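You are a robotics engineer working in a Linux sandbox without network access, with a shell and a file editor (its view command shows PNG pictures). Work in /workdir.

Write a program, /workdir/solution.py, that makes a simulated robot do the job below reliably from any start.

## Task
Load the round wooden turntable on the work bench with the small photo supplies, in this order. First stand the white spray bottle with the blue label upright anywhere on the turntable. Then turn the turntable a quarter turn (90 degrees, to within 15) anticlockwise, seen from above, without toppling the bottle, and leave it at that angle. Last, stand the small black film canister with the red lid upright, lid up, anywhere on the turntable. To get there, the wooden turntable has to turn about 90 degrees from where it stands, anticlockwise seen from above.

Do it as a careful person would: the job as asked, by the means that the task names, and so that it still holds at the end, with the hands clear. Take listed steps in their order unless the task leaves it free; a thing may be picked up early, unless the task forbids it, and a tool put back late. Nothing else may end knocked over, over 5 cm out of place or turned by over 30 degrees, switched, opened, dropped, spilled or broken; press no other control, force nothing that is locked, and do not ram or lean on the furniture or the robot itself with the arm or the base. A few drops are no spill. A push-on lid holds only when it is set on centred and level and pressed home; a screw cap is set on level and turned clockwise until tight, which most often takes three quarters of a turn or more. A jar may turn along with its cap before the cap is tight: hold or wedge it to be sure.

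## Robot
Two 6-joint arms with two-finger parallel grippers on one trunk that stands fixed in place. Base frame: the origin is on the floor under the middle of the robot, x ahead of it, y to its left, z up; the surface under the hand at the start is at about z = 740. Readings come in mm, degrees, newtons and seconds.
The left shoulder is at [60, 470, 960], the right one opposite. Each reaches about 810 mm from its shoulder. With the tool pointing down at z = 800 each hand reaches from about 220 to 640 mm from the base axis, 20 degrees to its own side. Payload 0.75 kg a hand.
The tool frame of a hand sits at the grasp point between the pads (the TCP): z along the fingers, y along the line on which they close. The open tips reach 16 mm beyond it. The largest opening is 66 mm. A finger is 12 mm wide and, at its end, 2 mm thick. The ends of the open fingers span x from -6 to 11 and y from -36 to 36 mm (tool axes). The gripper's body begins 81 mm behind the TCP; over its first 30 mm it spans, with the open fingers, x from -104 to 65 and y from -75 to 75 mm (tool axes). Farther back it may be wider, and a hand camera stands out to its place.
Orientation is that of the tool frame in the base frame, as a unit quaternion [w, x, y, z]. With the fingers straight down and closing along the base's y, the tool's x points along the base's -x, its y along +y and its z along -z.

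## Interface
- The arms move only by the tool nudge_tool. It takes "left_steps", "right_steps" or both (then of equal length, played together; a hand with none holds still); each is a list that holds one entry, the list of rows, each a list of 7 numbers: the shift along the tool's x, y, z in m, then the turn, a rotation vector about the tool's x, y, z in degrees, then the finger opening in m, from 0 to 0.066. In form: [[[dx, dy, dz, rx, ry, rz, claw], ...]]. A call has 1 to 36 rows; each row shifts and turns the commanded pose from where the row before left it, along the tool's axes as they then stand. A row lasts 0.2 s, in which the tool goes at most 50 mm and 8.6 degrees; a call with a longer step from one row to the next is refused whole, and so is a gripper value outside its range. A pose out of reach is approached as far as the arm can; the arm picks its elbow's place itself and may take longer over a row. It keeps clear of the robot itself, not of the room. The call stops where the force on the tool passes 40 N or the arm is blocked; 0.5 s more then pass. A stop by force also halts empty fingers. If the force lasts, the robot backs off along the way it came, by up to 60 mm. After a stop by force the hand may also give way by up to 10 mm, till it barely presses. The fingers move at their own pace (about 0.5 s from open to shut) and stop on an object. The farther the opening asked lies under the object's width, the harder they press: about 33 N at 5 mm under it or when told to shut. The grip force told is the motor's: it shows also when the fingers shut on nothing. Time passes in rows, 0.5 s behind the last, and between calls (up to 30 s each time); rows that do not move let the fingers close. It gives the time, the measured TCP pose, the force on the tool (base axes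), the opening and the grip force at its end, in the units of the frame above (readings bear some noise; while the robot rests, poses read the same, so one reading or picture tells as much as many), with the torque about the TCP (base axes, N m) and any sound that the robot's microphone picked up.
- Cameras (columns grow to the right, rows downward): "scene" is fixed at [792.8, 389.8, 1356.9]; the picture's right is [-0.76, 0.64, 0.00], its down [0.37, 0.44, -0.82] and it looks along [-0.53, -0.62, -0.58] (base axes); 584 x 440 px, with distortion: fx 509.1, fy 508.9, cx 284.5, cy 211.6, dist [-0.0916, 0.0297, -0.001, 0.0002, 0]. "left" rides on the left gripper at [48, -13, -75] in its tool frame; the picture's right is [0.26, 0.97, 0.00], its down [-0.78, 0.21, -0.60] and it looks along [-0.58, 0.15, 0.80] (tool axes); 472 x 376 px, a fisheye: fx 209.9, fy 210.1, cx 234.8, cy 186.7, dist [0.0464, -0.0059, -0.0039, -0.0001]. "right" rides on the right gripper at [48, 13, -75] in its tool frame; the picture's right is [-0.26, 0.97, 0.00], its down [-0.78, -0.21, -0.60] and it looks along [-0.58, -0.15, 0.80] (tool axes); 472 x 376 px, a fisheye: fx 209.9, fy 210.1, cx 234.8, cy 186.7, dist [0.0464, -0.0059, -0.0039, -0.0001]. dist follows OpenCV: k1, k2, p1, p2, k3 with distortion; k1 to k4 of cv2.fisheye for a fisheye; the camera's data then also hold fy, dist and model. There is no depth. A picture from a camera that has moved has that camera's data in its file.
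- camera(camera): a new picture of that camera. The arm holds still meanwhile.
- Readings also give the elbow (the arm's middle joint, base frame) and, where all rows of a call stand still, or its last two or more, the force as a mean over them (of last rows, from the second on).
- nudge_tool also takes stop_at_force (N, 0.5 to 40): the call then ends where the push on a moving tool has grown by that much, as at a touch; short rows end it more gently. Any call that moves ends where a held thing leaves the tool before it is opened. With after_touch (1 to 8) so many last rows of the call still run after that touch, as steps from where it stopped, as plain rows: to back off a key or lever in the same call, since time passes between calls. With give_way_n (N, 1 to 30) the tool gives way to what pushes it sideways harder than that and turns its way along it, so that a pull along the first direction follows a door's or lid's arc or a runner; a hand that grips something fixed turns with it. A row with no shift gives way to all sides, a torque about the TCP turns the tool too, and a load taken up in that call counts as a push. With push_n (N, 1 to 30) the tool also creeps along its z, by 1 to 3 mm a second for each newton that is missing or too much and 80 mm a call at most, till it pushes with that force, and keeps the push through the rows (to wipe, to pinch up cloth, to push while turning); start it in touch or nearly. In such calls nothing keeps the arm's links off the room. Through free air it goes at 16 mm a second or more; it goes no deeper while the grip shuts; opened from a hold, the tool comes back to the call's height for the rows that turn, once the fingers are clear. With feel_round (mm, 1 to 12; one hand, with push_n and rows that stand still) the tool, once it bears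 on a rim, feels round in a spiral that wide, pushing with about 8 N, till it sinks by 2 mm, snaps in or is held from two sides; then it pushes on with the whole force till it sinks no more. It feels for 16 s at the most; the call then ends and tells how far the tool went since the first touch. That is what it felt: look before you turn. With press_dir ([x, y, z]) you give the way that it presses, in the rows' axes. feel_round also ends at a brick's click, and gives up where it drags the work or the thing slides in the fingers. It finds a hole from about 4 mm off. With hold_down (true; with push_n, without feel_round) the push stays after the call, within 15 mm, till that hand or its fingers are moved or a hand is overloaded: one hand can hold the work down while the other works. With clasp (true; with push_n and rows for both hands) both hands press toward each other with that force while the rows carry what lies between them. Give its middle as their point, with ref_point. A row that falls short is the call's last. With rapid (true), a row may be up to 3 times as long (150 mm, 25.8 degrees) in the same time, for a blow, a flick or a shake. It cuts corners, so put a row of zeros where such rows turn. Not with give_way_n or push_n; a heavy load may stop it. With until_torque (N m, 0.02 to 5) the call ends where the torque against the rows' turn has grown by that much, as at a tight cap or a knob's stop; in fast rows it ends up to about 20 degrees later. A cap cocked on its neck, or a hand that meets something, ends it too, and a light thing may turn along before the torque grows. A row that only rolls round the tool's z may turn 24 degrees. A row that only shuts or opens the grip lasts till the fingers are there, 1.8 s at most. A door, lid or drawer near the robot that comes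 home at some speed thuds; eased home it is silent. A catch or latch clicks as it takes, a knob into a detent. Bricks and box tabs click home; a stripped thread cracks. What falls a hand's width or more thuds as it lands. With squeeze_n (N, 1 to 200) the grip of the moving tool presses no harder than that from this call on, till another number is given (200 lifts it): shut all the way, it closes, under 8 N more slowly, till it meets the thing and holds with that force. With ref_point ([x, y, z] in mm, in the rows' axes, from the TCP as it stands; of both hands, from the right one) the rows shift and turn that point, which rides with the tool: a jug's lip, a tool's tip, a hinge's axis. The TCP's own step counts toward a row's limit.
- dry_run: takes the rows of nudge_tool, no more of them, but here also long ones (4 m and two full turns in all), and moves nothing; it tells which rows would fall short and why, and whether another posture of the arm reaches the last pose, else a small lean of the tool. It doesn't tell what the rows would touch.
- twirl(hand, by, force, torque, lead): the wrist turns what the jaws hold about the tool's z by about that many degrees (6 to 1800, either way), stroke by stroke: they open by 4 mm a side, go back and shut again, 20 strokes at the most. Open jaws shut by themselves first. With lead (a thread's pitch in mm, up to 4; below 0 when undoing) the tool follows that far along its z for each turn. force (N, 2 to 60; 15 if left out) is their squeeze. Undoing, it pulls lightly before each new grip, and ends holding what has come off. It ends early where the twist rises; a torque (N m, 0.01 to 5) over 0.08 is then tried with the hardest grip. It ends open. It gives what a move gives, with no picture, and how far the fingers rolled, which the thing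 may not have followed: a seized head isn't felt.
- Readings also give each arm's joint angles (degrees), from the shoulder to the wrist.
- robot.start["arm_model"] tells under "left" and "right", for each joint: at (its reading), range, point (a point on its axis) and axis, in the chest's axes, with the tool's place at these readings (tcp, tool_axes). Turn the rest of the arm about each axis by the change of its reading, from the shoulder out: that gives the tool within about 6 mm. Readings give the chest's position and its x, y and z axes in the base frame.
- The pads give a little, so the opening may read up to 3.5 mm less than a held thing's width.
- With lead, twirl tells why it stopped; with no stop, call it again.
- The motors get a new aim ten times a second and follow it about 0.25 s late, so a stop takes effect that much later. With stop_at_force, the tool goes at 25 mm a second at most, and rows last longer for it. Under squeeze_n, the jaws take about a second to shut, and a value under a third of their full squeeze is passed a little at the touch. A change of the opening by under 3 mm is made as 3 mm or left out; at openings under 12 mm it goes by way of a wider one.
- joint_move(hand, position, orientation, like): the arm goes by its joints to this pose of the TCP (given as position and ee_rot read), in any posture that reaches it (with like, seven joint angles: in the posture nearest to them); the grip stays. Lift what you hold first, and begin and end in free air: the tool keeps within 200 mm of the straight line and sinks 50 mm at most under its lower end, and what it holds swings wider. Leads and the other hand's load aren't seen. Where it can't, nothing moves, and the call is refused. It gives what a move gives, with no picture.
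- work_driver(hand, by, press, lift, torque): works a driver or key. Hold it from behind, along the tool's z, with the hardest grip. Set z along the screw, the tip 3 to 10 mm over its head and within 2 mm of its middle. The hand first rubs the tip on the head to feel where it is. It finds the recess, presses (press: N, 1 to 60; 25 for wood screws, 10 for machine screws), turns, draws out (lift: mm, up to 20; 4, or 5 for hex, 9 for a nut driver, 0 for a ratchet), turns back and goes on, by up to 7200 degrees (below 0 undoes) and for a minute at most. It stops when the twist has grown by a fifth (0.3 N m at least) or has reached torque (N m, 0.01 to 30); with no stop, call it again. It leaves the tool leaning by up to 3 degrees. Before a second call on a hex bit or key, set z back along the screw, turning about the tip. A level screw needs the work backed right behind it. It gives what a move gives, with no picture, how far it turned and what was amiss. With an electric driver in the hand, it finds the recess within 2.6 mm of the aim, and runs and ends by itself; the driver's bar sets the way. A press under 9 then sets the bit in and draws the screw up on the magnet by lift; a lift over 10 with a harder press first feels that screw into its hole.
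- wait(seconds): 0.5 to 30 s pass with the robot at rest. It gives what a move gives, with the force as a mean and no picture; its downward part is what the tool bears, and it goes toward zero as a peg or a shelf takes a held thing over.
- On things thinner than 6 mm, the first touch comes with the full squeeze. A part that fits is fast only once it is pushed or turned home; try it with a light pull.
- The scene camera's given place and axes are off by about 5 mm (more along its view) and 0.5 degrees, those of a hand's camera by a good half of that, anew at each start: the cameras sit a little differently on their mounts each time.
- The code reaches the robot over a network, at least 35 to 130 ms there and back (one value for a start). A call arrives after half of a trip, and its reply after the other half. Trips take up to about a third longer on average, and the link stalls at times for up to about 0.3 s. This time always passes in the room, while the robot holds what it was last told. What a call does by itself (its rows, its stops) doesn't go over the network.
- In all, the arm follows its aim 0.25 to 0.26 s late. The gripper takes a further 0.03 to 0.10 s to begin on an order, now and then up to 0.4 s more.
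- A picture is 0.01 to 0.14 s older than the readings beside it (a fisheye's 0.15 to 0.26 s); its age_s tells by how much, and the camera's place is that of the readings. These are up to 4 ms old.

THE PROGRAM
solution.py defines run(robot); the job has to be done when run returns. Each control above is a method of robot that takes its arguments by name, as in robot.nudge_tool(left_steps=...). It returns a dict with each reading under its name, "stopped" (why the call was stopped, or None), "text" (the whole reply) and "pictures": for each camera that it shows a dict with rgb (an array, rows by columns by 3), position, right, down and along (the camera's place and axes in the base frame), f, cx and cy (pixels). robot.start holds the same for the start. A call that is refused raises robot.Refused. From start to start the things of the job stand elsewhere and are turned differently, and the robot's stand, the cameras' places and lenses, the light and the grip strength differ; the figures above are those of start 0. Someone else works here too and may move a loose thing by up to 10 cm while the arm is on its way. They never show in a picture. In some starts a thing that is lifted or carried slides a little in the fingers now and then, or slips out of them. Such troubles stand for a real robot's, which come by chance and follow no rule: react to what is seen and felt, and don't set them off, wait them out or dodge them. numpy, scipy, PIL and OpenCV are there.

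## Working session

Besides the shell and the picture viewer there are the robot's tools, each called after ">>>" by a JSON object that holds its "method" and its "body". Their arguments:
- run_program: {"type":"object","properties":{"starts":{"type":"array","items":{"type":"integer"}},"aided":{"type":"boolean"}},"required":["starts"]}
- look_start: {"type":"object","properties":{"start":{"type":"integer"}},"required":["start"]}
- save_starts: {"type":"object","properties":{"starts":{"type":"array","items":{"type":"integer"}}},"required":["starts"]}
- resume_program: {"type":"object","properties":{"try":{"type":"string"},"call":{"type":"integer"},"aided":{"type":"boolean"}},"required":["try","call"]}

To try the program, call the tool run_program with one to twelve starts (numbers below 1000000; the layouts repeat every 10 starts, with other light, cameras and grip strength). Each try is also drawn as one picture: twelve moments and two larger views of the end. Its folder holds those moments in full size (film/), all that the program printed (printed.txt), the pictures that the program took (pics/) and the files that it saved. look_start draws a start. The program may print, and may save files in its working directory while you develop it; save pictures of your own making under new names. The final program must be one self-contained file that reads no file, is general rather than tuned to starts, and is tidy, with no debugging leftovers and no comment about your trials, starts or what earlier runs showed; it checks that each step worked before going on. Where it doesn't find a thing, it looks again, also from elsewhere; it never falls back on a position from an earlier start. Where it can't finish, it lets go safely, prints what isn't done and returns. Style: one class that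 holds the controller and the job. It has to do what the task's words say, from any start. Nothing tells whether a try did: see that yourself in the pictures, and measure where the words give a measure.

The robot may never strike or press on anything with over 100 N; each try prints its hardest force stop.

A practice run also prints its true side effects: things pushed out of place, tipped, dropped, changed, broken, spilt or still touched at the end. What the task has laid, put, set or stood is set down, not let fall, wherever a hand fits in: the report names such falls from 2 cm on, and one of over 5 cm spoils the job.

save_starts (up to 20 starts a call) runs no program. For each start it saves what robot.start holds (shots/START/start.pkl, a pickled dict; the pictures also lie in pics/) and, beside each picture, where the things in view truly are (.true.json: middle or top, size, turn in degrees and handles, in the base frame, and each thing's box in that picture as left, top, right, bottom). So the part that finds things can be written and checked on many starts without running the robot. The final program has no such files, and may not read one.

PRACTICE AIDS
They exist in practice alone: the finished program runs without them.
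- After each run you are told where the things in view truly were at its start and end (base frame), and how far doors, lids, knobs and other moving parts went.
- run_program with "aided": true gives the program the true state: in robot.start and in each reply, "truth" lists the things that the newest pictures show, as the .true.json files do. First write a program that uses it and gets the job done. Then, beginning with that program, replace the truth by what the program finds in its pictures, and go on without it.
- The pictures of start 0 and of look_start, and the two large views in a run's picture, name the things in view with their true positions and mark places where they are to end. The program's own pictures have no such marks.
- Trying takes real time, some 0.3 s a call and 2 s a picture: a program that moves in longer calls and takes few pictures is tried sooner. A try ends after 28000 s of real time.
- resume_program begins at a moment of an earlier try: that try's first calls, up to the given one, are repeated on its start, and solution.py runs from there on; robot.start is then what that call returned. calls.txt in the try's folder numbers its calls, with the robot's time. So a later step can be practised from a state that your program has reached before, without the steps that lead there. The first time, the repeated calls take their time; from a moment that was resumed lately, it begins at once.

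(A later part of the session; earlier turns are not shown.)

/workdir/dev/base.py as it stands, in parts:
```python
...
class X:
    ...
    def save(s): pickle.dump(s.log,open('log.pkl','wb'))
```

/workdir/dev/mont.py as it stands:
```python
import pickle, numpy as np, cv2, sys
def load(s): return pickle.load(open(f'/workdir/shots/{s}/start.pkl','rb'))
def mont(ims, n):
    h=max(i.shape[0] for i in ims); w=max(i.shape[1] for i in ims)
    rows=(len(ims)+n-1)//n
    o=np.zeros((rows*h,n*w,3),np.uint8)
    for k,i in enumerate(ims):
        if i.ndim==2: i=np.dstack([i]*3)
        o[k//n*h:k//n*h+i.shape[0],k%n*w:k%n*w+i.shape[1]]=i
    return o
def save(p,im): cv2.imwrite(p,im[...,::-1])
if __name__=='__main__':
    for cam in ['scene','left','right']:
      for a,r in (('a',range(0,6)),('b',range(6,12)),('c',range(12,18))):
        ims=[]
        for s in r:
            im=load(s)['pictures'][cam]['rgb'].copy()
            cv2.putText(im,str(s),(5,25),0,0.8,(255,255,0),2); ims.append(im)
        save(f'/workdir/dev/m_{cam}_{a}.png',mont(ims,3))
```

View /workdir/dev/z.png

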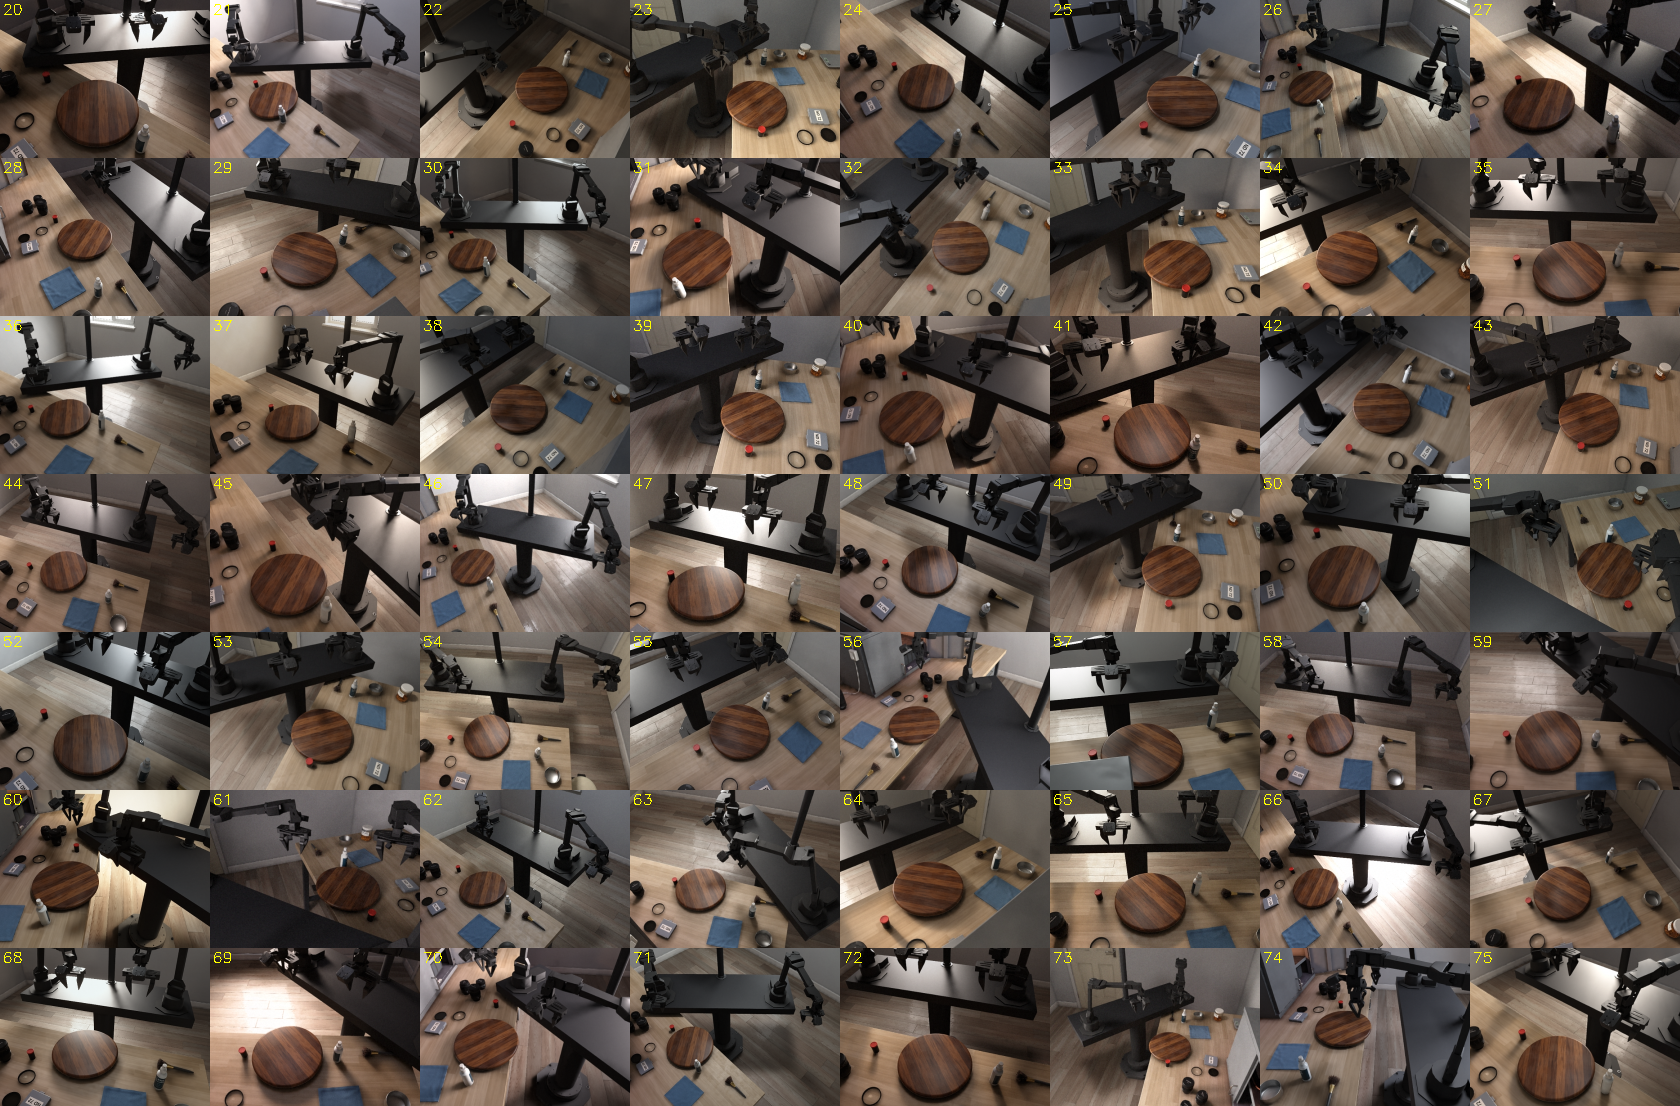

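```bash
cd /workdir; cat > dev/vis.py <<'E'
from types import SimpleNamespace as Record

import cv2
import numpy as np
from scipy.ndimage import gaussian_filter1d, maximum_filter1d
from scipy.spatial import cKDTree
from scipy.spatial.transform import Rotation

UP = np.array([0.0, 0.0, 1.0])
BENCH_Z = 740.0
PLATTER_Z = BENCH_Z + 33.0
PLATTER_RADIUS = 150.0
LIGHT, WARM, RED = range(3)


# ---------------------------------------------------------------- the things

def ramp(value, low, high):
    """-1 at or below low, +1 at or above high, linear in between."""
    return np.clip(2.0 * (value - low) / (high - low) - 1.0, -1.0, 1.0)


def bottle_tone(inner, outer, height):
    """White plastic and blue label are both colder than the wood round them."""
    colder = ramp(outer[..., WARM] - inner[..., WARM], -0.12, 0.12)
    lighter = ramp(inner[..., LIGHT] - outer[..., LIGHT], -0.3, 0.3)
    return np.where(outer[..., WARM] > -0.15, colder, lighter) * 0.5 + ramp(-inner[..., WARM], 0.0, 0.16) * 0.5


def canister_tone(inner, outer, height):
    """A red lid on a black body."""
    lid = ramp(inner[..., RED] - np.maximum(outer[..., RED], 0.1), 0.0, 0.25)
    body = ramp(outer[..., LIGHT] - inner[..., LIGHT], 0.0, 0.5)
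    return np.where(height > 45.0, lid, body)


def platter_tone(inner, outer, height):
    """Red-brown wood, warmer than the bench and the floor."""
    return ramp(inner[..., WARM] + inner[..., RED] - outer[..., WARM] - outer[..., RED], -0.15, 0.25) * 0.5 \
        + ramp(inner[..., WARM] + inner[..., RED], -0.1, 0.2) * 0.5


def solid(name, profile, tone, **more):
    """A solid of revolution, from (height, radius) pairs listed from its foot up."""
    rings = [profile[0]]
    for a, b in zip(profile, profile[1:]):
        rings += list(np.linspace(a, b, int((b[0] - a[0]) / 10) + 2)[1:])
    rings = np.array(rings, float)
    return Record(name=name, rings=rings, height=rings[-1, 0], radius=rings[:, 1].max(), tone=tone, **more)


BOTTLE = solid("spray bottle", [(0, 18), (2, 20), (92, 20), (104, 11), (106, 12), (121, 12), (121.5, 3),
                                (127, 3), (127.5, 8.5), (143, 8.5)], bottle_tone)
CANISTER = solid("film canister", [(0, 15.5), (45, 15.5), (45.5, 17), (52, 17)], canister_tone)
PLATTER = solid("turntable", [(13, 146), (17, 150), (29, 150), (33, 146)], platter_tone)


def unit(vector):
    return vector / np.linalg.norm(vector, axis=-1, keepdims=True)


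def rotation(degrees):
    """The matrix of a rotation vector."""
    return Rotation.from_rotvec(degrees, degrees=True).as_matrix()


def heading(degrees):
    return np.array([np.cos(np.radians(degrees)), np.sin(np.radians(degrees)), 0.0])


# ---------------------------------------------------------------- pictures

def project(view, points):
    """Pixels of points in the base frame."""
    x, y, z = np.moveaxis((points - view.eye) @ view.axes.T, -1, 0)
    k = view.dist
    if view.fisheye:
        off_axis = np.maximum(np.hypot(x, y), 1e-9)
        a = np.minimum(np.arctan2(off_axis, z), 1.6)
        gain = a * (1 + k[0] * a**2 + k[1] * a**4 + k[2] * a**6 + k[3] * a**8) / off_axis
        u, v = x * gain, y * gain
    else:
        x, y = x / np.maximum(z, 50.0), y / np.maximum(z, 50.0)
        r2 = np.minimum(x * x + y * y, 1.2)
        gain = 1 + k[0] * r2 + k[1] * r2**2 + k[4] * r2**3
        u = x * gain + 2 * k[2] * x * y + k[3] * (r2 + 2 * x * x)
        v = y * gain + k[2] * (r2 + 2 * y * y) + 2 * k[3] * x * y
    return np.stack([u, v], -1) * view.focal + view.centre


def sample(image, pixels):
    """Bilinear values of an image at a 2-D array of pixels; zero outside it."""
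    return cv2.remap(image, pixels.astype(np.float32), None, cv2.INTER_LINEAR)


def make_view(picture, pivot=None):
    """A picture with its camera model and the colour and edge maps that the searches use."""
    view = Record(eye=np.array(picture["position"], float), rgb=picture["rgb"],
                  axes=np.array([picture["right"], picture["down"], picture["along"]], float),
                  focal=np.array([picture["f"], picture.get("fy", picture["f"])]),
                  centre=np.array([picture["cx"], picture["cy"]]),
                  dist=np.append(picture.get("dist", []), np.zeros(5)),
                  fisheye=picture.get("model") == "fisheye")
    view.pivot = view.eye if pivot is None else pivot
    view.lean = 0.3 if pivot is None else 3.5
    rgb = np.asarray(picture["rgb"], np.float32)
    r, g, b = np.moveaxis(np.log(cv2.GaussianBlur(rgb, (0, 0), 0.7) + 12.0), -1, 0)
    colour = np.dstack([(r + 2 * g + b) / 4, r - b, r - 2 * g + b])
    view.clear = np.ones(rgb.shape[:2], np.float32)
    if view.fisheye:
        rows, cols = np.indices(rgb.shape[:2])
        view.clear[np.hypot(cols - view.centre[0], rows - view.centre[1]) > 0.49 * rgb.shape[1]] = 0
    grid = np.stack(np.meshgrid(np.arange(400, 850, 12.0), np.arange(-450, 450, 12.0), [BENCH_Z]), -1)[:, :, 0]
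    pixels = project(view, grid)
    bench = sample(colour, pixels)[sample(view.clear, pixels) > 0.99]
    if len(bench) < 50:
        bench = colour[view.clear > 0]
    bench = bench[bench[:, LIGHT] >= np.median(bench[:, LIGHT])]
    view.colour = colour - np.median(bench, axis=0)
    dx, dy = (cv2.Sobel(colour, cv2.CV_32F, *order) / 8 for order in ((1, 0), (0, 1)))
    xx, yy, xy = (dx * dx).sum(2), (dy * dy).sum(2), (dx * dy).sum(2)
    energy = xx + yy
    norm = np.sqrt(energy * cv2.dilate(energy, np.ones((3, 3)))) + 0.02**2
    view.edges = np.dstack([(xx - yy) / norm, 2 * xy / norm])
    return view


# ---------------------------------------------------------------- finding things

def surface(thing, middle, axis):
    """Rings of points on the thing."""
    side = unit(np.cross(axis, [0.48, 0.6, 0.64]))
    angle = np.linspace(0, 2 * np.pi, 32 if thing.radius < 50 else 96, endpoint=False)[:, None]
    circle = np.cos(angle) * side + np.sin(angle) * np.cross(axis, side)
    height, radius = thing.rings.T[:, :, None, None]
    return middle + (height - thing.height / 2) * axis + radius * circle


def outline(view, thing, middle, axis, count):
    """Evenly spread points of the thing's silhouette, with their outward normals in the picture."""
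    points = surface(thing, middle, axis)
    pixels = project(view, points)
    low, size = pixels.min((0, 1)), np.ptp(pixels, axis=(0, 1))
    zoom = 240.0 / size.max()
    drawn = np.round(((pixels - low) * zoom + 2) * 16).astype(np.int32)
    mask = np.zeros((245, 245), np.uint8)
    for i in range(len(drawn) - 1):
        cv2.fillConvexPoly(mask, cv2.convexHull(drawn[i:i + 2].reshape(-1, 2)), 1, shift=4)
    border = max(cv2.findContours(mask, cv2.RETR_EXTERNAL, cv2.CHAIN_APPROX_NONE)[0], key=len)[:, 0]
    border = (border - 2.0) / zoom + low
    pick = np.linspace(0, len(border), count, endpoint=False).astype(int)
    along = gaussian_filter1d(border, 3.0, axis=0, order=1, mode="wrap")[pick] + 1e-9
    border = gaussian_filter1d(border, 1.5, axis=0, mode="wrap")[pick]
    nearest = cKDTree(pixels.reshape(-1, 2)).query(border)[1]
    return Record(pixels=border, normals=unit(along[:, ::-1] * [-1, 1]), points=points.reshape(-1, 3)[nearest],
                  heights=thing.rings[nearest // points.shape[1], 0],
                  width=2 * thing.radius * view.focal[0] / np.linalg.norm(middle - view.eye))


def evidence(view, thing, line, pixels, edges=None):
    """How well each of the pixels (trials by outline points) suits its place on the outline, -1 to 1."""
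    nx, ny = line.normals.T
    edge = sample(view.edges if edges is None else edges, pixels)
    edge = edge[..., 0] * (nx * nx - ny * ny) + edge[..., 1] * 2 * nx * ny
    step = line.normals * np.clip(0.1 * line.width, 2.0, 5.0)
    tone = thing.tone(sample(view.colour, pixels - step), sample(view.colour, pixels + step), line.heights)
    return (0.6 * edge + 0.4 * tone) * sample(view.clear, pixels)


def scan(view, thing, spots, axis, pitch):
    """Slides the outline about each spot; gives (score, middle, axis) for the best place near each."""
    found = []
    for spot in spots:
        pixel = project(view, spot + np.array([[0, 0, 0], [1, 0, 0], [0, 1, 0]]))
        if np.any(pixel[0] < -20) or np.any(pixel[0] > np.array(view.clear.shape[::-1]) + 20):
            continue
        line = outline(view, thing, spot, axis, 48)
        per_mm = pixel[1:] - pixel[0]
        counts = np.ceil(pitch * np.linalg.norm(per_mm, axis=1) / np.clip(0.07 * line.width, 1.3, 2.5)).astype(int)
        shifts = np.stack(np.meshgrid(*(np.linspace(-pitch / 2, pitch / 2, n + 1) for n in counts)), -1).reshape(-1, 2)
        score = evidence(view, thing, line, line.pixels + (shifts @ per_mm)[:, None]).mean(1)
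        found.append((score.max(), spot + np.append(shifts[score.argmax()], 0), axis))
    return found


def fit(view, thing, middle, axis, spread=(40, 40, 6, 0.1, 0.1, 15), reach=None):
    """Fits the outline to the picture."""
    spread = np.append(spread, [view.lean, view.lean])
    dice = np.random.default_rng(0).standard_normal((1500, 8)) * np.linspace(0, 1, 1500)[:, None] ** 0.25

    def moved(points, q):
        points = (points - middle) @ rotation(q[3:6]).T + middle + q[:3]
        return (points - view.pivot) @ rotation([q[6], q[7], 0]).T + view.pivot

    def traced(q):
        ends = moved(np.array([middle, middle + axis]), q)
        return outline(view, thing, ends[0], ends[1] - ends[0], 120)

    q = np.zeros(8)
    line = traced(q)
    reach = reach or np.clip(0.15 * line.width, 1.5, 6.0)
    for radius in np.geomspace(reach, 0.15, 8):
        turn = rotation([q[6], q[7], 0]) @ rotation(q[3:6])
        points = (line.points - moved(middle, q)) @ turn + middle
        base = project(view, line.points)
        slope = np.stack([((project(view, moved(points, q + 0.1 * e)) - base) * line.normals).sum(1) / 0.1
                          for e in np.eye(8)], 1)
        offsets = np.linspace(-1, 1, 81) * (4 * radius + 1)
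        pace = offsets[1] - offsets[0]
        table = evidence(view, thing, line, line.pixels + offsets[:, None, None] * line.normals)
        table = gaussian_filter1d(maximum_filter1d(table, 1 + 2 * int(0.25 * radius / pace), axis=0), 0.2 * radius / pace, axis=0)
        scatter = np.linalg.inv(slope.T @ slope / len(slope) * 4 / radius**2 + np.diag(1 / spread**2))
        trials = dice @ np.linalg.cholesky(scatter).T
        index = np.clip(np.round(trials @ slope.T / pace).astype(int) + 40, 0, 80)
        merit = np.take_along_axis(table, index, 0).mean(1) - 0.006 * (((q + trials) / spread) ** 2).sum(1)
        q = q + trials[np.argsort(merit)[-3:]].mean(0)
        line = traced(q)
    score = evidence(view, thing, line, line.pixels[None]).mean() - 0.006 * ((q / spread) ** 2).sum()
    return Record(score=score, middle=middle + q[:3], axis=rotation(q[3:6]) @ axis, line=line, lean=q[6:],
                  seen=sample(view.clear, line.pixels[None]).mean())


def search(view, thing, around, radius, floor=BENCH_Z, keep=6):
    pitch = 50.0
    steps = np.arange(-np.ceil(radius / pitch), np.ceil(radius / pitch) + 1) * pitch
    spots = [np.array([around[0] + x, around[1] + y, floor + thing.height / 2]) for x in steps for y in steps
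             if np.hypot(x, y) <= radius + pitch / 2 and 150 < around[0] + x < 900]
    fits, taken = [], []
    for _, middle, axis in sorted(scan(view, thing, spots, UP, pitch), key=lambda hit: -hit[0]):
        if len(fits) < keep and all(np.linalg.norm(middle - other) > 12 for other in taken):
            taken.append(middle)
            fits.append(fit(view, thing, middle, axis))
    return sorted(fits, key=lambda f: -f.score)
E
cat > dev/t_scene.py <<'E'
import sys; sys.path.insert(0,'/workdir/dev')
from mont import *
from vis import *
import json,time
from multiprocessing import Pool
cv2.setNumThreads(1)
N={'b':(BOTTLE,'lens cleaner spray'),'c':(CANISTER,'film canister'),'t':(PLATTER,'wooden turntable')}
def truth(s):
    th={}
    for c in ('scene','left','right'):
        for t in json.load(open(f'/workdir/shots/{s}/pics/000_{c}.true.json'))['things']: th.setdefault(t['name'],t)
    return th
def one(a):
    s,k=a; thing,n=N[k]
    v=make_view(load(s)['pictures']['scene']); t0=time.time()
    fs=search(v,thing,(500,0),700); c=np.array(truth(s)[n]['centre'])
    good=[f for f in fs if np.linalg.norm((f.middle-c)[:2])<45]; bad=[f for f in fs if np.linalg.norm((f.middle-c)[:2])>=45]
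    return s,(good[0].score if good else -1),(bad[0].score if bad else -1),((good[0].middle-c) if good else np.zeros(3)),(bad[0].middle if bad else np.zeros(3)),time.time()-t0
if __name__=='__main__':
  for k in sys.argv[1]:
    with Pool(2) as p: R=p.map(one,[(s,k) for s in range(int(sys.argv[2]))])
    g=np.array([r[1] for r in R]); b=np.array([r[2] for r in R]); e=np.array([r[3] for r in R])
    print(k,'good',np.percentile(g,[0,5,50]).round(2),'bad',np.percentile(b,[50,95,100]).round(2),'wrong',(b>g).sum(),'err mean',e.mean(0).round(1),'std',e.std(0).round(1),'max',np.abs(e).max(0).round(1),'t',np.mean([r[5] for r in R]).round(2))
    for r in sorted(R,key=lambda r:r[1]-r[2])[:6]: print('  ',r[0],round(r[1],2),round(r[2],2),r[3].round(),r[4].round())
E
export OMP_NUM_THREADS=1 OPENBLAS_NUM_THREADS=1; time python3 dev/t_scene.py bct 100
```

```text
b good [0.35 0.52 0.72] bad [0.44 0.54 0.79] wrong 5 err mean [-1.3 -0.3  8.9] std [7.2 8.1 3.1] max [25.6 25.7 18.2] t 0.64
   54 0.6 0.79 [2. 2. 6.] [777. 524. 811.]
   27 0.37 0.46 [-18.  26.  10.] [371. 211. 810.]
   36 0.35 0.4 [-14.  11.   6.] [426.  25. 812.]
   66 0.43 0.47 [ 2. 14. 10.] [ 813. -150.  812.]
   37 0.44 0.45 [7. 3. 7.] [372. 344. 810.]
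   77 0.52 0.47 [ 10. -18.   7.] [328.  52. 810.]
c good [0.41 0.64 0.79] bad [0.22 0.38 0.43] wrong 0 err mean [-4.  -7.  -4.3] std [ 7.5 12.3  2.2] max [19.9 39.3  9.5] t 0.59
   73 0.67 0.43 [-3. 10. -1.] [341. 329. 766.]
   93 0.61 0.35 [ 4. -4. -2.] [354. 304. 766.]
   57 0.41 0.14 [-9. -4. -1.] [500. 479. 771.]
   23 0.64 0.37 [-10.   9.  -2.] [337. 327. 767.]
   38 0.66 0.39 [ 2.  1. -4.] [620. 436. 767.]
   95 0.68 0.4 [-1.  6. -6.] [470. 343. 762.]
t good [0.3  0.36 0.47] bad [-1.    0.5   0.57] wrong 4 err mean [14.   3.1 -0.7] std [15.9 17.7  5.9] max [38.1 39.7 19.6] t 0.51
   3 0.42 0.5 [31. 13. -6.] [582.  23. 759.]
   77 0.33 0.37 [ 31. -23.   0.] [567.  70. 756.]
   14 0.55 0.55 [ 38. -13.  14.] [571.  41. 760.]
   6 0.53 0.53 [-38.   4.   4.] [ 438. -239.  768.]
   30 0.52 0.52 [ 27. -28.   3.] [ 521. -277.  772.]
   41 0.4 0.39 [ 21. -13.  -3.] [ 512. -226.  760.]
real	1m33.404s
user	2m57.500s
sys	0m2.320s
```

```bash
cd /workdir; cat > dev/ov.py <<'E'
import numpy as np, cv2
def overlay(v,lines,size=300,text='',pad=1.25):
    px=np.vstack([l.pixels for l in lines]); c=(px.min(0)+px.max(0))/2; w=max(np.ptp(px,axis=0).max()*pad,30); z=size/w
    M=np.array([[z,0,size/2-z*c[0]],[0,z,size/2-z*c[1]]])
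    im=cv2.warpAffine(v.rgb,M,(size,size),flags=cv2.INTER_CUBIC)
    im=(255*(im/255.)**0.75).astype(np.uint8)
    for l,col in zip(lines,[(0,255,0),(255,0,255),(0,255,255)]):
        for p,n in zip(l.pixels,l.normals):
            a=(p-c)*z+size/2; cv2.line(im,tuple(np.round(a).astype(int)),tuple(np.round(a+3*n).astype(int)),col,1)
    cv2.putText(im,text,(2,12),0,0.42,(255,255,0),1)
    return im
E
cat > dev/t1.py <<'E'
from t_scene import *
from ov import *
ims=[]
for s in (3,77,14,6,30):
    v=make_view(load(s)['pictures']['scene'])
    f=search(v,PLATTER,(500,0),700)[0]
    c=np.array(truth(s)['wooden turntable']['centre']); c[2]=756.5
    ims.append(overlay(v,[f.line,outline(v,PLATTER,c,UP,40)],text=f'{s} {f.score:.2f}'))
for s in (3,57,23,6,7):
    v=make_view(load(s)['pictures']['scene'])
    f=search(v,CANISTER,(500,0),700)[0]
    ims.append(overlay(v,[f.line],text=f'{s} {f.score:.2f}'))
for s in (3,54,27,36,66):
    v=make_view(load(s)['pictures']['scene'])
    f=search(v,BOTTLE,(500,0),700)[0]
    ims.append(overlay(v,[f.line],text=f'{s} {f.score:.2f}'))
save('/workdir/dev/z.png',mont(ims,5))
E
python3 dev/t1.py
```

```text
(no output)
```

View /workdir/dev/z.png

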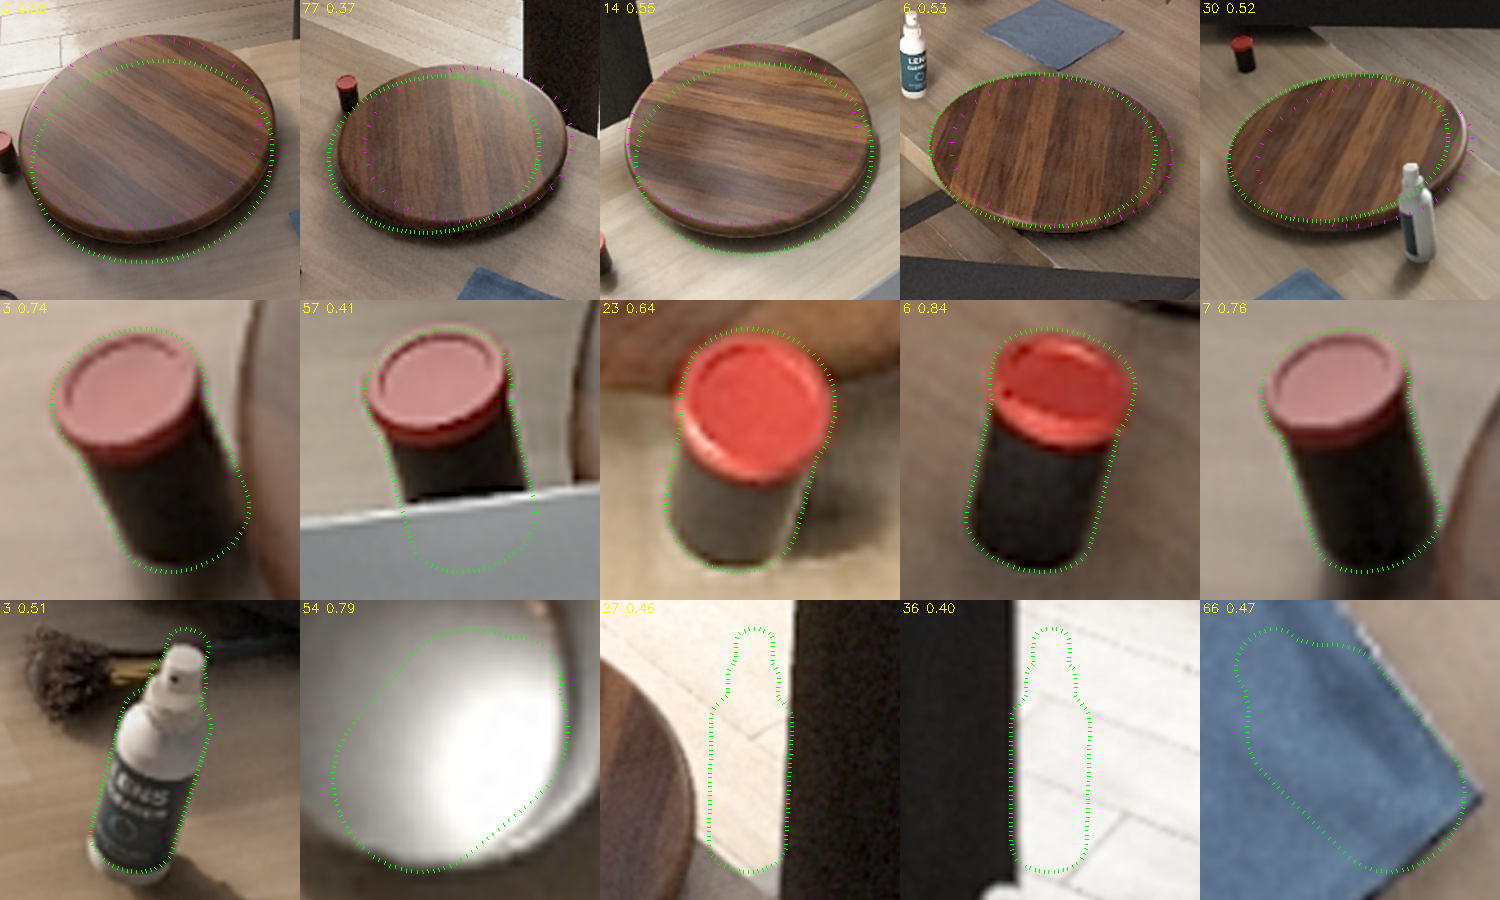

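```bash
cd /workdir; cat > dev/truecam.py <<'E'
from t_scene import *
from scipy.optimize import least_squares
def geo(p):
    return Record(eye=np.array(p["position"], float),axes=np.array([p["right"], p["down"], p["along"]], float),focal=np.array([p["f"], p["fy"]]),centre=np.array([p["cx"], p["cy"]]),dist=np.append(p['dist'],np.zeros(5)),fisheye=p['model']=='fisheye')
def truecam(p,things,tcp):
    v=geo(p); P=[];U=[]
    H,W=p['rgb'].shape[:2]
    for t in things:
        if 'box' not in t or 'centre' not in t: continue
        b=t['box']
        if max(b[2]-b[0],b[3]-b[1])>60 or b[0]<2 or b[1]<2 or b[2]>W-3 or b[3]>H-3: continue
        P.append(t['centre']); U.append([(b[0]+b[2])/2,(b[1]+b[3])/2])
    P=np.array(P);U=np.array(U)
    if len(P)<5 or np.ptp(U,axis=0).max()<120: return None
    def res(q): return np.r_[(project(v,(P-tcp-q[3:])@rotation(q[:3])+tcp)-U).ravel(),q[3:]/6]
    r=least_squares(res,np.zeros(6),loss='soft_l1')
    return r.x,np.median(np.abs(r.fun))
if __name__=='__main__':
  for h in ('left','right'):
    Q=[]
    for s in range(100):
        d=load(s); r=truecam(d['pictures'][h],json.load(open(f'/workdir/shots/{s}/pics/000_{h}.true.json'))['things'],np.array(d[h+'_position']))
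        if r is None: continue
        p=np.array(d[h+'_position'])-[60,470 if h=='left' else -470,0]; A=rotation([0,0,np.degrees(np.arctan2(p[1],p[0]))])
        Q.append(np.r_[r[0][:3]@A,r[0][3:]@A,r[1]])
    Q=np.array(Q); print(h,len(Q),'mean',Q.mean(0).round(1),'std',Q.std(0).round(1),'min',Q.min(0).round(1),'max',Q.max(0).round(1))
E
python3 dev/truecam.py
```

```text
left 8 mean [ 1.4 -1.4  0.3 -1.1 -7.1  1.7  0.5] std [ 3.   1.3  1.5  3.1 12.3  3.5  0.2] min [ -4.   -3.8  -1.6  -7.4 -24.7  -5.3   0.3] max [ 5.3  0.7  2.8  3.4 12.9  6.6  0.8]
right 26 mean [-3.4 -1.1 -0.8 -0.5 -0.5  1.8  0.9] std [ 2.   1.9  2.1  5.9  6.3 11.   0.4] min [ -8.1  -6.5  -4.1  -9.7 -12.4 -16.3   0.4] max [ 0.9  1.9  4.  19.7 15.9 40.2  1.8]
```

```bash
cd /workdir; python3 - <<'E'
import re
s=open('dev/vis.py').read()
s=s.replace("PLATTER_RADIUS = 150.0\n","")
s=s.replace("[(13, 146), (17, 150), (29, 150), (33, 146)]","[(13, 161), (17, 165), (29, 165), (33, 161)]")
a=s.index("    dx, dy = (cv2.Sobel"); b=s.index("    return view\n")
s=s[:a]+'''    view.edges = edge_map(rgb)
'''+s[b:]
s=s.replace('''def make_view(''','''def edge_map(rgb):
    """Crisp edges as the cosine and sine of twice their direction; soft shading gives nothing."""
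    def slopes(sigma):
        smooth = cv2.GaussianBlur(rgb, (0, 0), sigma)
        return [cv2.Sobel(smooth, cv2.CV_32F, *order) / level @ mix for order in ((1, 0), (0, 1))]

    level = 8 * (cv2.GaussianBlur(rgb, (0, 0), 3.0) + 12.0)
    mix = np.array([[0.25, 0.5, 0.25], [1, 0, -1], [0.5, -1, 0.5]], np.float32).T
    (dx, dy), (soft_x, soft_y) = slopes(0.7), slopes(3.0)
    xx, yy, xy = (dx * dx).sum(2), (dy * dy).sum(2), (dx * dy).sum(2)
    energy = xx + yy + 1e-9
    crisp = np.clip(energy - (dx * soft_x + dy * soft_y).sum(2), 0, energy)
    weight = crisp / (0.5 * crisp + 0.5 * cv2.dilate(crisp, np.ones((3, 3))) + 0.012**2) / energy
    return np.dstack([(xx - yy) * weight, 2 * xy * weight])


def make_view(''')
s=s.replace("def evidence(view, thing, line, pixels, edges=None):","def evidence(view, thing, line, pixels):").replace("view.edges if edges is None else edges","view.edges")
open('dev/vis.py','w').write(s)
E
export OMP_NUM_THREADS=1 OPENBLAS_NUM_THREADS=1; python3 dev/t_scene.py bct 100
cat > dev/t2.py <<'E'
from t_scene import *
from ov import *
log=pickle.load(open('/workdir/runs/002_start5/log.pkl','rb'))
ims=[]; last={}
for tag,r,_ in log:
    last.update(r)
    if 'left' in r['pictures'] and tag!='start':
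        v=make_view(r['pictures']['left'],np.array(last['left_position']))
        c=np.array([t for t in r['truth'] if t['name']=='lens cleaner spray'][0]['centre'])+[0,0,10.5]
        f=fit(v,BOTTLE,c,UP,reach=12)
        f2=f
        print(tag,round(f.score,2),(f.middle-c).round(1),f.lean.round(1))
        ims.append(overlay(v,[f.line],450,pad=1.1))
save('/workdir/dev/z.png',mont([i[:,100:350] for i in ims[:6]],6))
E
python3 dev/t2.py
```

```text
b good [0.37 0.51 0.7 ] bad [0.43 0.51 0.63] wrong 4 err mean [-1.2 -0.2  8.5] std [6.7 8.1 3.1] max [18.7 27.  16.4] t 0.66
   27 0.37 0.45 [-17.  27.  14.] [369. 208. 809.]
   66 0.42 0.46 [ 2. 14. 10.] [ 814. -150.  812.]
   54 0.6 0.63 [ 4. -1.  9.] [776. 525. 814.]
   37 0.43 0.43 [8. 4. 7.] [371. 343. 809.]
   36 0.38 0.38 [-4.  9.  9.] [425.  28. 811.]
   77 0.51 0.46 [ 11. -18.   8.] [329.  52. 810.]
c good [0.4  0.61 0.8 ] bad [0.19 0.36 0.85] wrong 0 err mean [-4.  -6.9 -4.7] std [ 7.4 12.1  2.4] max [20.3 38.2 10.6] t 0.58
   30 0.86 0.85 [-16. -38.  -0.] [ 239. -530.  763.]
   93 0.57 0.3 [ 3. -3. -5.] [355. 297. 769.]
   95 0.66 0.38 [ -2.   8. -10.] [472. 340. 763.]
   57 0.4 0.11 [-8. -3. -1.] [358. -30. 771.]
   73 0.66 0.36 [-5. 10. -3.] [341. 328. 766.]
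   25 0.72 0.42 [ -3.  14. -10.] [470. 357. 763.]
t good [0.55 0.69 0.79] bad [0.14 0.26 0.73] wrong 1 err mean [ 4.4  1.8 -0.3] std [ 9.1 10.2  4.6] max [29.7 33.4 11.2] t 0.5
   30 0.72 0.73 [-30. -33.  -5.] [ 446. -298.  757.]
   56 0.83 0.42 [-2.  8.  2.] [ 464. -311.  752.]
   57 0.55 0.13 [ 9. -2.  4.] [493. 201. 757.]
   26 0.75 0.27 [ -1. -23.  -5.] [ 513. -347.  753.]
   81 0.71 0.22 [-16.   1.  -6.] [ 416. -115.  753.]
   71 0.69 0.19 [-12. -10.  -6.] [ 453. -362.  758.]
camera: 0.77 [-3.6  8.2 -4.9] [-2.3 -1.3]
camera: 0.75 [ 5.3  6.9 -7. ] [-1.4  1.4]
camera: 0.71 [ 5.3  6.9 -2.5] [-0.8  2.2]
camera: 0.54 [ 8.   5.6 -1.7] [0.7 5. ]
camera: 0.57 [3.3 7.7 0.3] [-0.6  1.7]
camera: 0.57 [ 4.2  5.9 -0.3] [0.2 4.2]
camera: 0.46 [ 0.9  5.7 -3. ] [ 2.2 -4.1]
camera: 0.46 [13.9 -4.7  0.3] [ 2.7 -2.2]
camera: 0.53 [17.5 -2.3  2.5] [-2.1  0.6]
camera: 0.77 [-0.5 12.3  1.4] [-1.8  0.8]
```

View /workdir/dev/z.png

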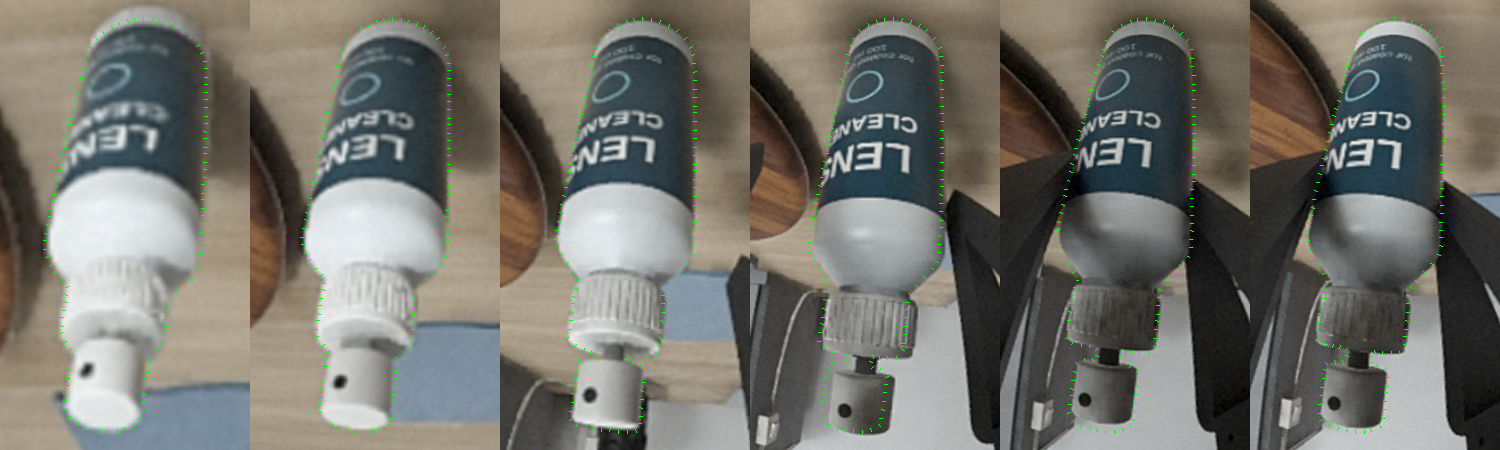

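```bash
cd /workdir; python3 - <<'E'
s=open('dev/vis.py').read()
a=s.index("def scan(")
s=s[:a]+'''def leaned(view, lean):
    """The view as it is if the camera leans by these two angles (about x and y) from where it is read."""
    turn = rotation([lean[0], lean[1], 0.0])
    return Record(**{**vars(view), "axes": view.axes @ turn.T, "eye": view.pivot + turn @ (view.eye - view.pivot)})


def scan(view, thing, spot, axis, pitch):
    """Slides the outline over a level square round the spot; gives the best score and its place."""
    pixel = project(view, spot + np.array([[0, 0, 0], [1, 0, 0], [0, 1, 0]]))
    if np.any(pixel[0] < -20) or np.any(pixel[0] > np.array(view.clear.shape[::-1]) + 20):
        return -1.0, spot
    line = outline(view, thing, spot, axis, 48)
    per_mm = pixel[1:] - pixel[0]
    counts = np.ceil(pitch * np.linalg.norm(per_mm, axis=1) / np.clip(0.07 * line.width, 1.3, 2.5)).astype(int)
    shifts = np.stack(np.meshgrid(*(np.linspace(-pitch / 2, pitch / 2, n + 1) for n in counts)), -1).reshape(-1, 2)
    score = evidence(view, thing, line, line.pixels + (shifts @ per_mm)[:, None]).mean(1)
    return score.max(), spot + np.append(shifts[score.argmax()], 0)


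def fit(view, thing, middle, axis, lean=(0, 0), spread=(40, 40, 5, 0.1, 0.1, 15), reach=0.15):
    """Fits the thing's outline to the picture, from a guess that is off by up to reach times its width.

    The unknowns are a shift (mm) and a turn (degrees) of the thing, likely within spread, and the camera's lean.
    """
    spread = np.append(spread, [view.lean, view.lean])
    dice = np.random.default_rng(0)

    def seen_at(points, q):
        return project(leaned(view, q[6:]), points @ rotation(q[3:6]).T + middle + q[:3])

    def traced(q):
        return outline(leaned(view, q[6:]), thing, middle + q[:3], rotation(q[3:6]) @ axis, 120)

    def oddness(q):
        return 0.006 * ((q / spread) ** 2).sum(-1)

    q = np.append(np.zeros(6), lean)
    line = traced(q)
    for radius in np.geomspace(np.clip(reach * line.width, 1.5, 15.0), 0.2, 10):
        points = (line.points - middle - q[:3]) @ rotation(q[3:6])
        base = seen_at(points, q)
        slope = np.stack([((seen_at(points, q + 0.1 * e) - base) * line.normals).sum(1) / 0.1 for e in np.eye(8)], 1)
        pace = (4 * radius + 1) / 40
        table = evidence(view, thing, line, line.pixels + pace * np.arange(-40, 41)[:, None, None] * line.normals)
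        table = maximum_filter1d(table, 1 + 2 * int(0.25 * radius / pace), axis=0)
        table = gaussian_filter1d(table, 0.2 * radius / pace, axis=0)
        scatter = np.linalg.inv(slope.T @ slope / len(slope) * 4 / radius**2 + np.diag(1 / spread**2))
        trials = dice.standard_normal((2000, 8)) * np.linspace(0, 1, 2000)[:, None] ** 0.25
        trials = trials @ np.linalg.cholesky(scatter).T
        index = np.clip(np.round(trials @ slope.T / pace).astype(int) + 40, 0, 80)
        q = q + trials[np.argmax(np.take_along_axis(table, index, 0).mean(1) - oddness(q + trials))]
        line = traced(q)
    seen = sample(view.clear, line.pixels[None]).mean()
    score = evidence(view, thing, line, line.pixels[None]).mean() / max(seen, 0.75) - oddness(q)
    return Record(score=score, middle=middle + q[:3], axis=rotation(q[3:6]) @ axis, lean=q[6:], line=line)


def search(view, thing, around, radius, floor=BENCH_Z, keep=6):
    pitch = 50.0
    steps = np.arange(-np.ceil(radius / pitch), np.ceil(radius / pitch) + 1) * pitch
    spots = [np.array([around[0] + x, around[1] + y, floor + thing.height / 2]) for x in steps for y in steps
             if np.hypot(x, y) <= radius + pitch / 2 and 150 < around[0] + x < 900]
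    leans = [(0, 0)] + [4.5 * heading(a)[:2] for a in range(0, 360, 60) if view.fisheye]
    hits = [(*scan(leaned(view, lean), thing, spot, UP, pitch), UP, lean) for lean in leans for spot in spots]
    fits, taken = [], []
    for _, middle, axis, lean in sorted(hits, key=lambda hit: -hit[0]):
        if len(fits) < keep and all(np.linalg.norm(middle - other) > 12 for other in taken):
            taken.append(middle)
            fits.append(fit(view, thing, middle, axis, lean))
    return sorted(fits, key=lambda f: -f.score)
'''
open('dev/vis.py','w').write(s)
E
cat > dev/ctl.py <<'E'


HANDS = ("left", "right")


def tool_axes(azimuth, tilt):
    return rotation([0, 0, azimuth]) @ rotation([0, 180 - tilt, 0])


def bearing(vector):
    return np.degrees(np.arctan2(vector[1], vector[0]))


class Job:
    def __init__(self, robot):
        self.robot = robot
        self.readings = dict(robot.start)
        chest = np.array(robot.start["chest position"])
        self.shoulder = {h: chest + robot.start["arm_model"][h]["point"][1] for h in HANDS}
        self.aim = {h: self.pose(h) for h in HANDS}
        self.claw = {h: 66.0 for h in HANDS}

    def pose(self, hand):
        w, x, y, z = self.readings[hand + "_ee_rot"]
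        return np.array(self.readings[hand + "_position"], float), Rotation.from_quat([x, y, z, w]).as_matrix()

    def look(self, camera):
        picture = self.robot.camera(camera=camera)["pictures"][camera]
        return make_view(picture, None if camera == "scene" else self.pose(camera)[0])

    def facing(self, hand, point, tilt):
        return tool_axes(bearing(point - self.shoulder[hand]), tilt)

    def follow(self, hand, poses, **options):
        for first in range(0, len(poses), 36):
            rows = []
            position, axes = self.aim[hand]
            for p, a in poses[first:first + 36]:
                turn = Rotation.from_matrix(axes.T @ a).as_rotvec(degrees=True)
                rows.append([float(v) for v in (*(axes.T @ (p - position) / 1000), *turn, self.claw[hand] / 1000)])
                position, axes = p, a
            reply = self.robot.nudge_tool(**{hand + "_steps": [rows]}, **options)
            self.readings.update(reply)
            self.aim[hand] = position, axes
            if reply["stopped"]:
                self.aim[hand] = self.pose(hand)
                return False
        return True

    def move(self, hand, position, axes=None, pace=30.0):
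        start, start_axes = self.aim[hand]
        axes = start_axes if axes is None else axes
        s = self.shoulder[hand]
        swing = bearing(position - s) - bearing(start - s)
        back = rotation([0, 0, -swing])
        shift = back @ (position - s) - (start - s)
        turn = Rotation.from_matrix(start_axes.T @ back @ axes).as_rotvec(degrees=True)
        length = np.hypot(np.linalg.norm(shift), np.radians(swing) * max(np.linalg.norm((p - s)[:2]) for p in (start, position)))
        count = int(max(length / pace, (abs(swing) + np.linalg.norm(turn)) / 5.4)) + 1
        parts = (1 - np.cos(np.linspace(0, np.pi, count + 1)[1:])) / 2
        return self.follow(hand, [(s + rotation([0, 0, t * swing]) @ (start - s + t * shift),
                                   rotation([0, 0, t * swing]) @ start_axes @ rotation(t * turn)) for t in parts])

    def settle(self, hand, position, tilt, within=2.0, pace=10):
        for _ in range(3):
            error = position - self.pose(hand)[0]
            if np.linalg.norm(error) < within:
                break
            p = self.aim[hand][0] + error
            self.move(hand, p, self.facing(hand, p, tilt), pace=pace)

    def grip(self, hand, opening):
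        self.claw[hand] = opening
        self.follow(hand, [self.aim[hand]])

    def touch_down(self, hand, height):
        lags = []
        for _ in range(25):
            gap = self.pose(hand)[0][2] - height
            self.move(hand, self.aim[hand][0] - UP * max(3.0, gap - 10), pace=4)
            lags.append(self.pose(hand)[0][2] - self.aim[hand][0][2])
            if len(lags) > 2 and lags[-1] - lags[-3] > 4.5 and lags[-1] > 8:
                return True
        return False

    def park(self, hand):
        p = self.shoulder[hand] + [290, 0, 70]
        self.move(hand, p, self.facing(hand, p, 25))

    def load(self, thing, guess, grip_height, off):
        hand = min(HANDS, key=lambda h: max(np.linalg.norm((guess - self.shoulder[h])[:2]), np.linalg.norm((self.centre - self.shoulder[h])[:2]) - 50))
        s = self.shoulder[hand]
        spot = self.centre + off * heading(bearing(s - self.centre))
        far = max(np.linalg.norm((p - s)[:2]) for p in (guess, spot))
        near = np.linalg.norm((guess - s)[:2])
        tilt = np.interp(far, [620, 720, 780], [30, 45, 70]) if near > 320 else np.interp(near, [200, 320], [0, 30])
        axes = self.facing(hand, guess, tilt)
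        lift = UP * (grip_height - thing.height / 2)
        self.move(hand, guess + lift - 140 * axes[:, 2], axes)
        f = search(self.look(hand), thing, guess, 130)[0]
        print(thing.name, 'hover', f.score.round(2), f.middle.round(1), f.lean.round(1))
        for back in (80, 45):
            axes = self.facing(hand, f.middle, tilt)
            self.move(hand, f.middle + lift - back * axes[:, 2], axes, pace=15)
            f = search(self.look(hand), thing, f.middle, 130)[0]
            print(thing.name, back, f.score.round(2), f.middle.round(1), f.lean.round(1))
        axes = self.facing(hand, f.middle, tilt)
        self.move(hand, f.middle + lift, axes, pace=8)
        self.settle(hand, f.middle + lift, tilt)
        self.look(hand); self.look("scene")
        self.grip(hand, 0)
        self.look(hand)
        p = self.pose(hand)[0]
        self.move(hand, self.aim[hand][0] + 65 * UP, pace=10)
        self.settle(hand, p + 55 * UP, tilt, 6)
        self.look(hand)
        if self.readings[hand + "_opening"] > 20:
            t = np.append(spot[:2], self.aim[hand][0][2])
            self.move(hand, t, self.facing(hand, t, tilt), pace=18)
            self.look(hand)
        if self.readings[hand + "_opening"] > 20:
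            self.touch_down(hand, p[2] + 33)
            self.move(hand, self.aim[hand][0] + 6 * UP, pace=4)
        self.grip(hand, 66)
        self.look(hand)
        self.move(hand, self.aim[hand][0] - 150 * self.aim[hand][1][:, 2], pace=15)
        self.look(hand); self.look("scene")
        self.park(hand)
        self.look("scene")

    def turn(self):
        hand = min(HANDS, key=lambda h: np.linalg.norm(self.centre - self.shoulder[h]))
        mid = bearing(self.shoulder[hand] - self.centre)
        tilt = 20

        def at(angle, z):
            tip = self.centre + 125 * heading(mid + angle)
            axes = self.facing(hand, tip, tilt)
            return np.append(tip[:2], z) - 16 * axes[:, 2], axes

        self.claw[hand] = 0
        self.move(hand, *at(-45, 950))
        self.look(hand)
        self.move(hand, *at(-45, PLATTER_Z + 25), pace=20)
        self.touch_down(hand, at(-45, PLATTER_Z)[0][2])
        z = self.aim[hand][0][2] - 15 - 2
        self.look(hand); self.look("scene")
        self.follow(hand, [at(-45 * np.cos(t), z) for t in np.linspace(0, np.pi, 36)])
        self.look(hand); self.look("scene")
        self.move(hand, *at(45, PLATTER_Z + 40), pace=5)
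        self.move(hand, *at(45, 950))
        self.look(hand)
        self.claw[hand] = 66
        self.park(hand)
        self.look("scene")

    def run(self):
        view = make_view(self.robot.start["pictures"]["scene"])
        self.centre = search(view, PLATTER, (500, 0), 700)[0].middle
        for hand in HANDS:
            self.park(hand)
            self.look(hand)
        self.load(BOTTLE, search(view, BOTTLE, (500, 0), 700)[0].middle, 72, 0)
        self.turn()
        self.load(CANISTER, search(view, CANISTER, (500, 0), 700)[0].middle, 30, 100)


def run(robot):
    Job(robot).run()
E
cat > dev/logwrap.py <<'E'


_run = run


def run(robot):
    import pickle, traceback
    log = [("start", robot.start, {})]

    def brief(r):
        out = []
        for t in r.get("truth") or []:
            if t["name"] in ("lens cleaner spray", "film canister"):
                out.append(f"{t['name'][0].upper().replace('L','B').replace('F','C')}{[int(v) for v in t['centre']]}/{t['tilt']}")
            if t["name"] == "wooden turntable":
                out.append(f"T{t['now']}")
        return " ".join(out)

    class Proxy:
        start = {k: v for k, v in robot.start.items() if k != "truth"}
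        Refused = robot.Refused

        def __getattr__(self, name):
            def call(**k):
                try:
                    r = getattr(robot, name)(**k)
                except robot.Refused as e:
                    print("  # REFUSED", name, str(e)[:200]); raise
                log.append((name, r, k))
                if name == "camera":
                    print(f"  #{len(log)-1} cam {k['camera']} {brief(r)}")
                elif name == "dry_run":
                    print(f"  #{len(log)-1} dry {r['text'][:150]!r}")
                else:
                    h = k.get("hand") or ("left" if "left_steps" in k else "right")
                    n = len(k[h + "_steps"][0]) if h + "_steps" in k else 0
                    print(f"  #{len(log)-1} {name[:5]} {h[0]} n={n} t={r['clock']} {r[h+'_position']} F{[round(v) for v in r[h+'_ft_force']]} op {r[h+'_opening']}/{round(r[h+'_grip_force'])} j{[round(v) for v in r[h+'_joint angles'][4:]]}"
                          + (f" STOP {r['stopped']}" if r["stopped"] else "") + "".join(f" {a}={b}" for a, b in r.items() if "sound" in a or "heard" in a))
                return {a: b for a, b in r.items() if a != "truth"}
            return call

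    try:
        _run(Proxy())
    finally:
        pickle.dump(log, open("log.pkl", "wb"))
E
cat > dev/quiet.py <<'E'


_run2 = run


def run(robot):
    import contextlib, traceback
    with open("out.txt", "w") as f, contextlib.redirect_stdout(f):
        try:
            _run2(robot)
        except Exception:
            print(traceback.format_exc())
            raise
E
cat dev/vis.py dev/ctl.py dev/logwrap.py dev/quiet.py > solution.py; python3 -c "import solution"
```

```text
(no output)
```

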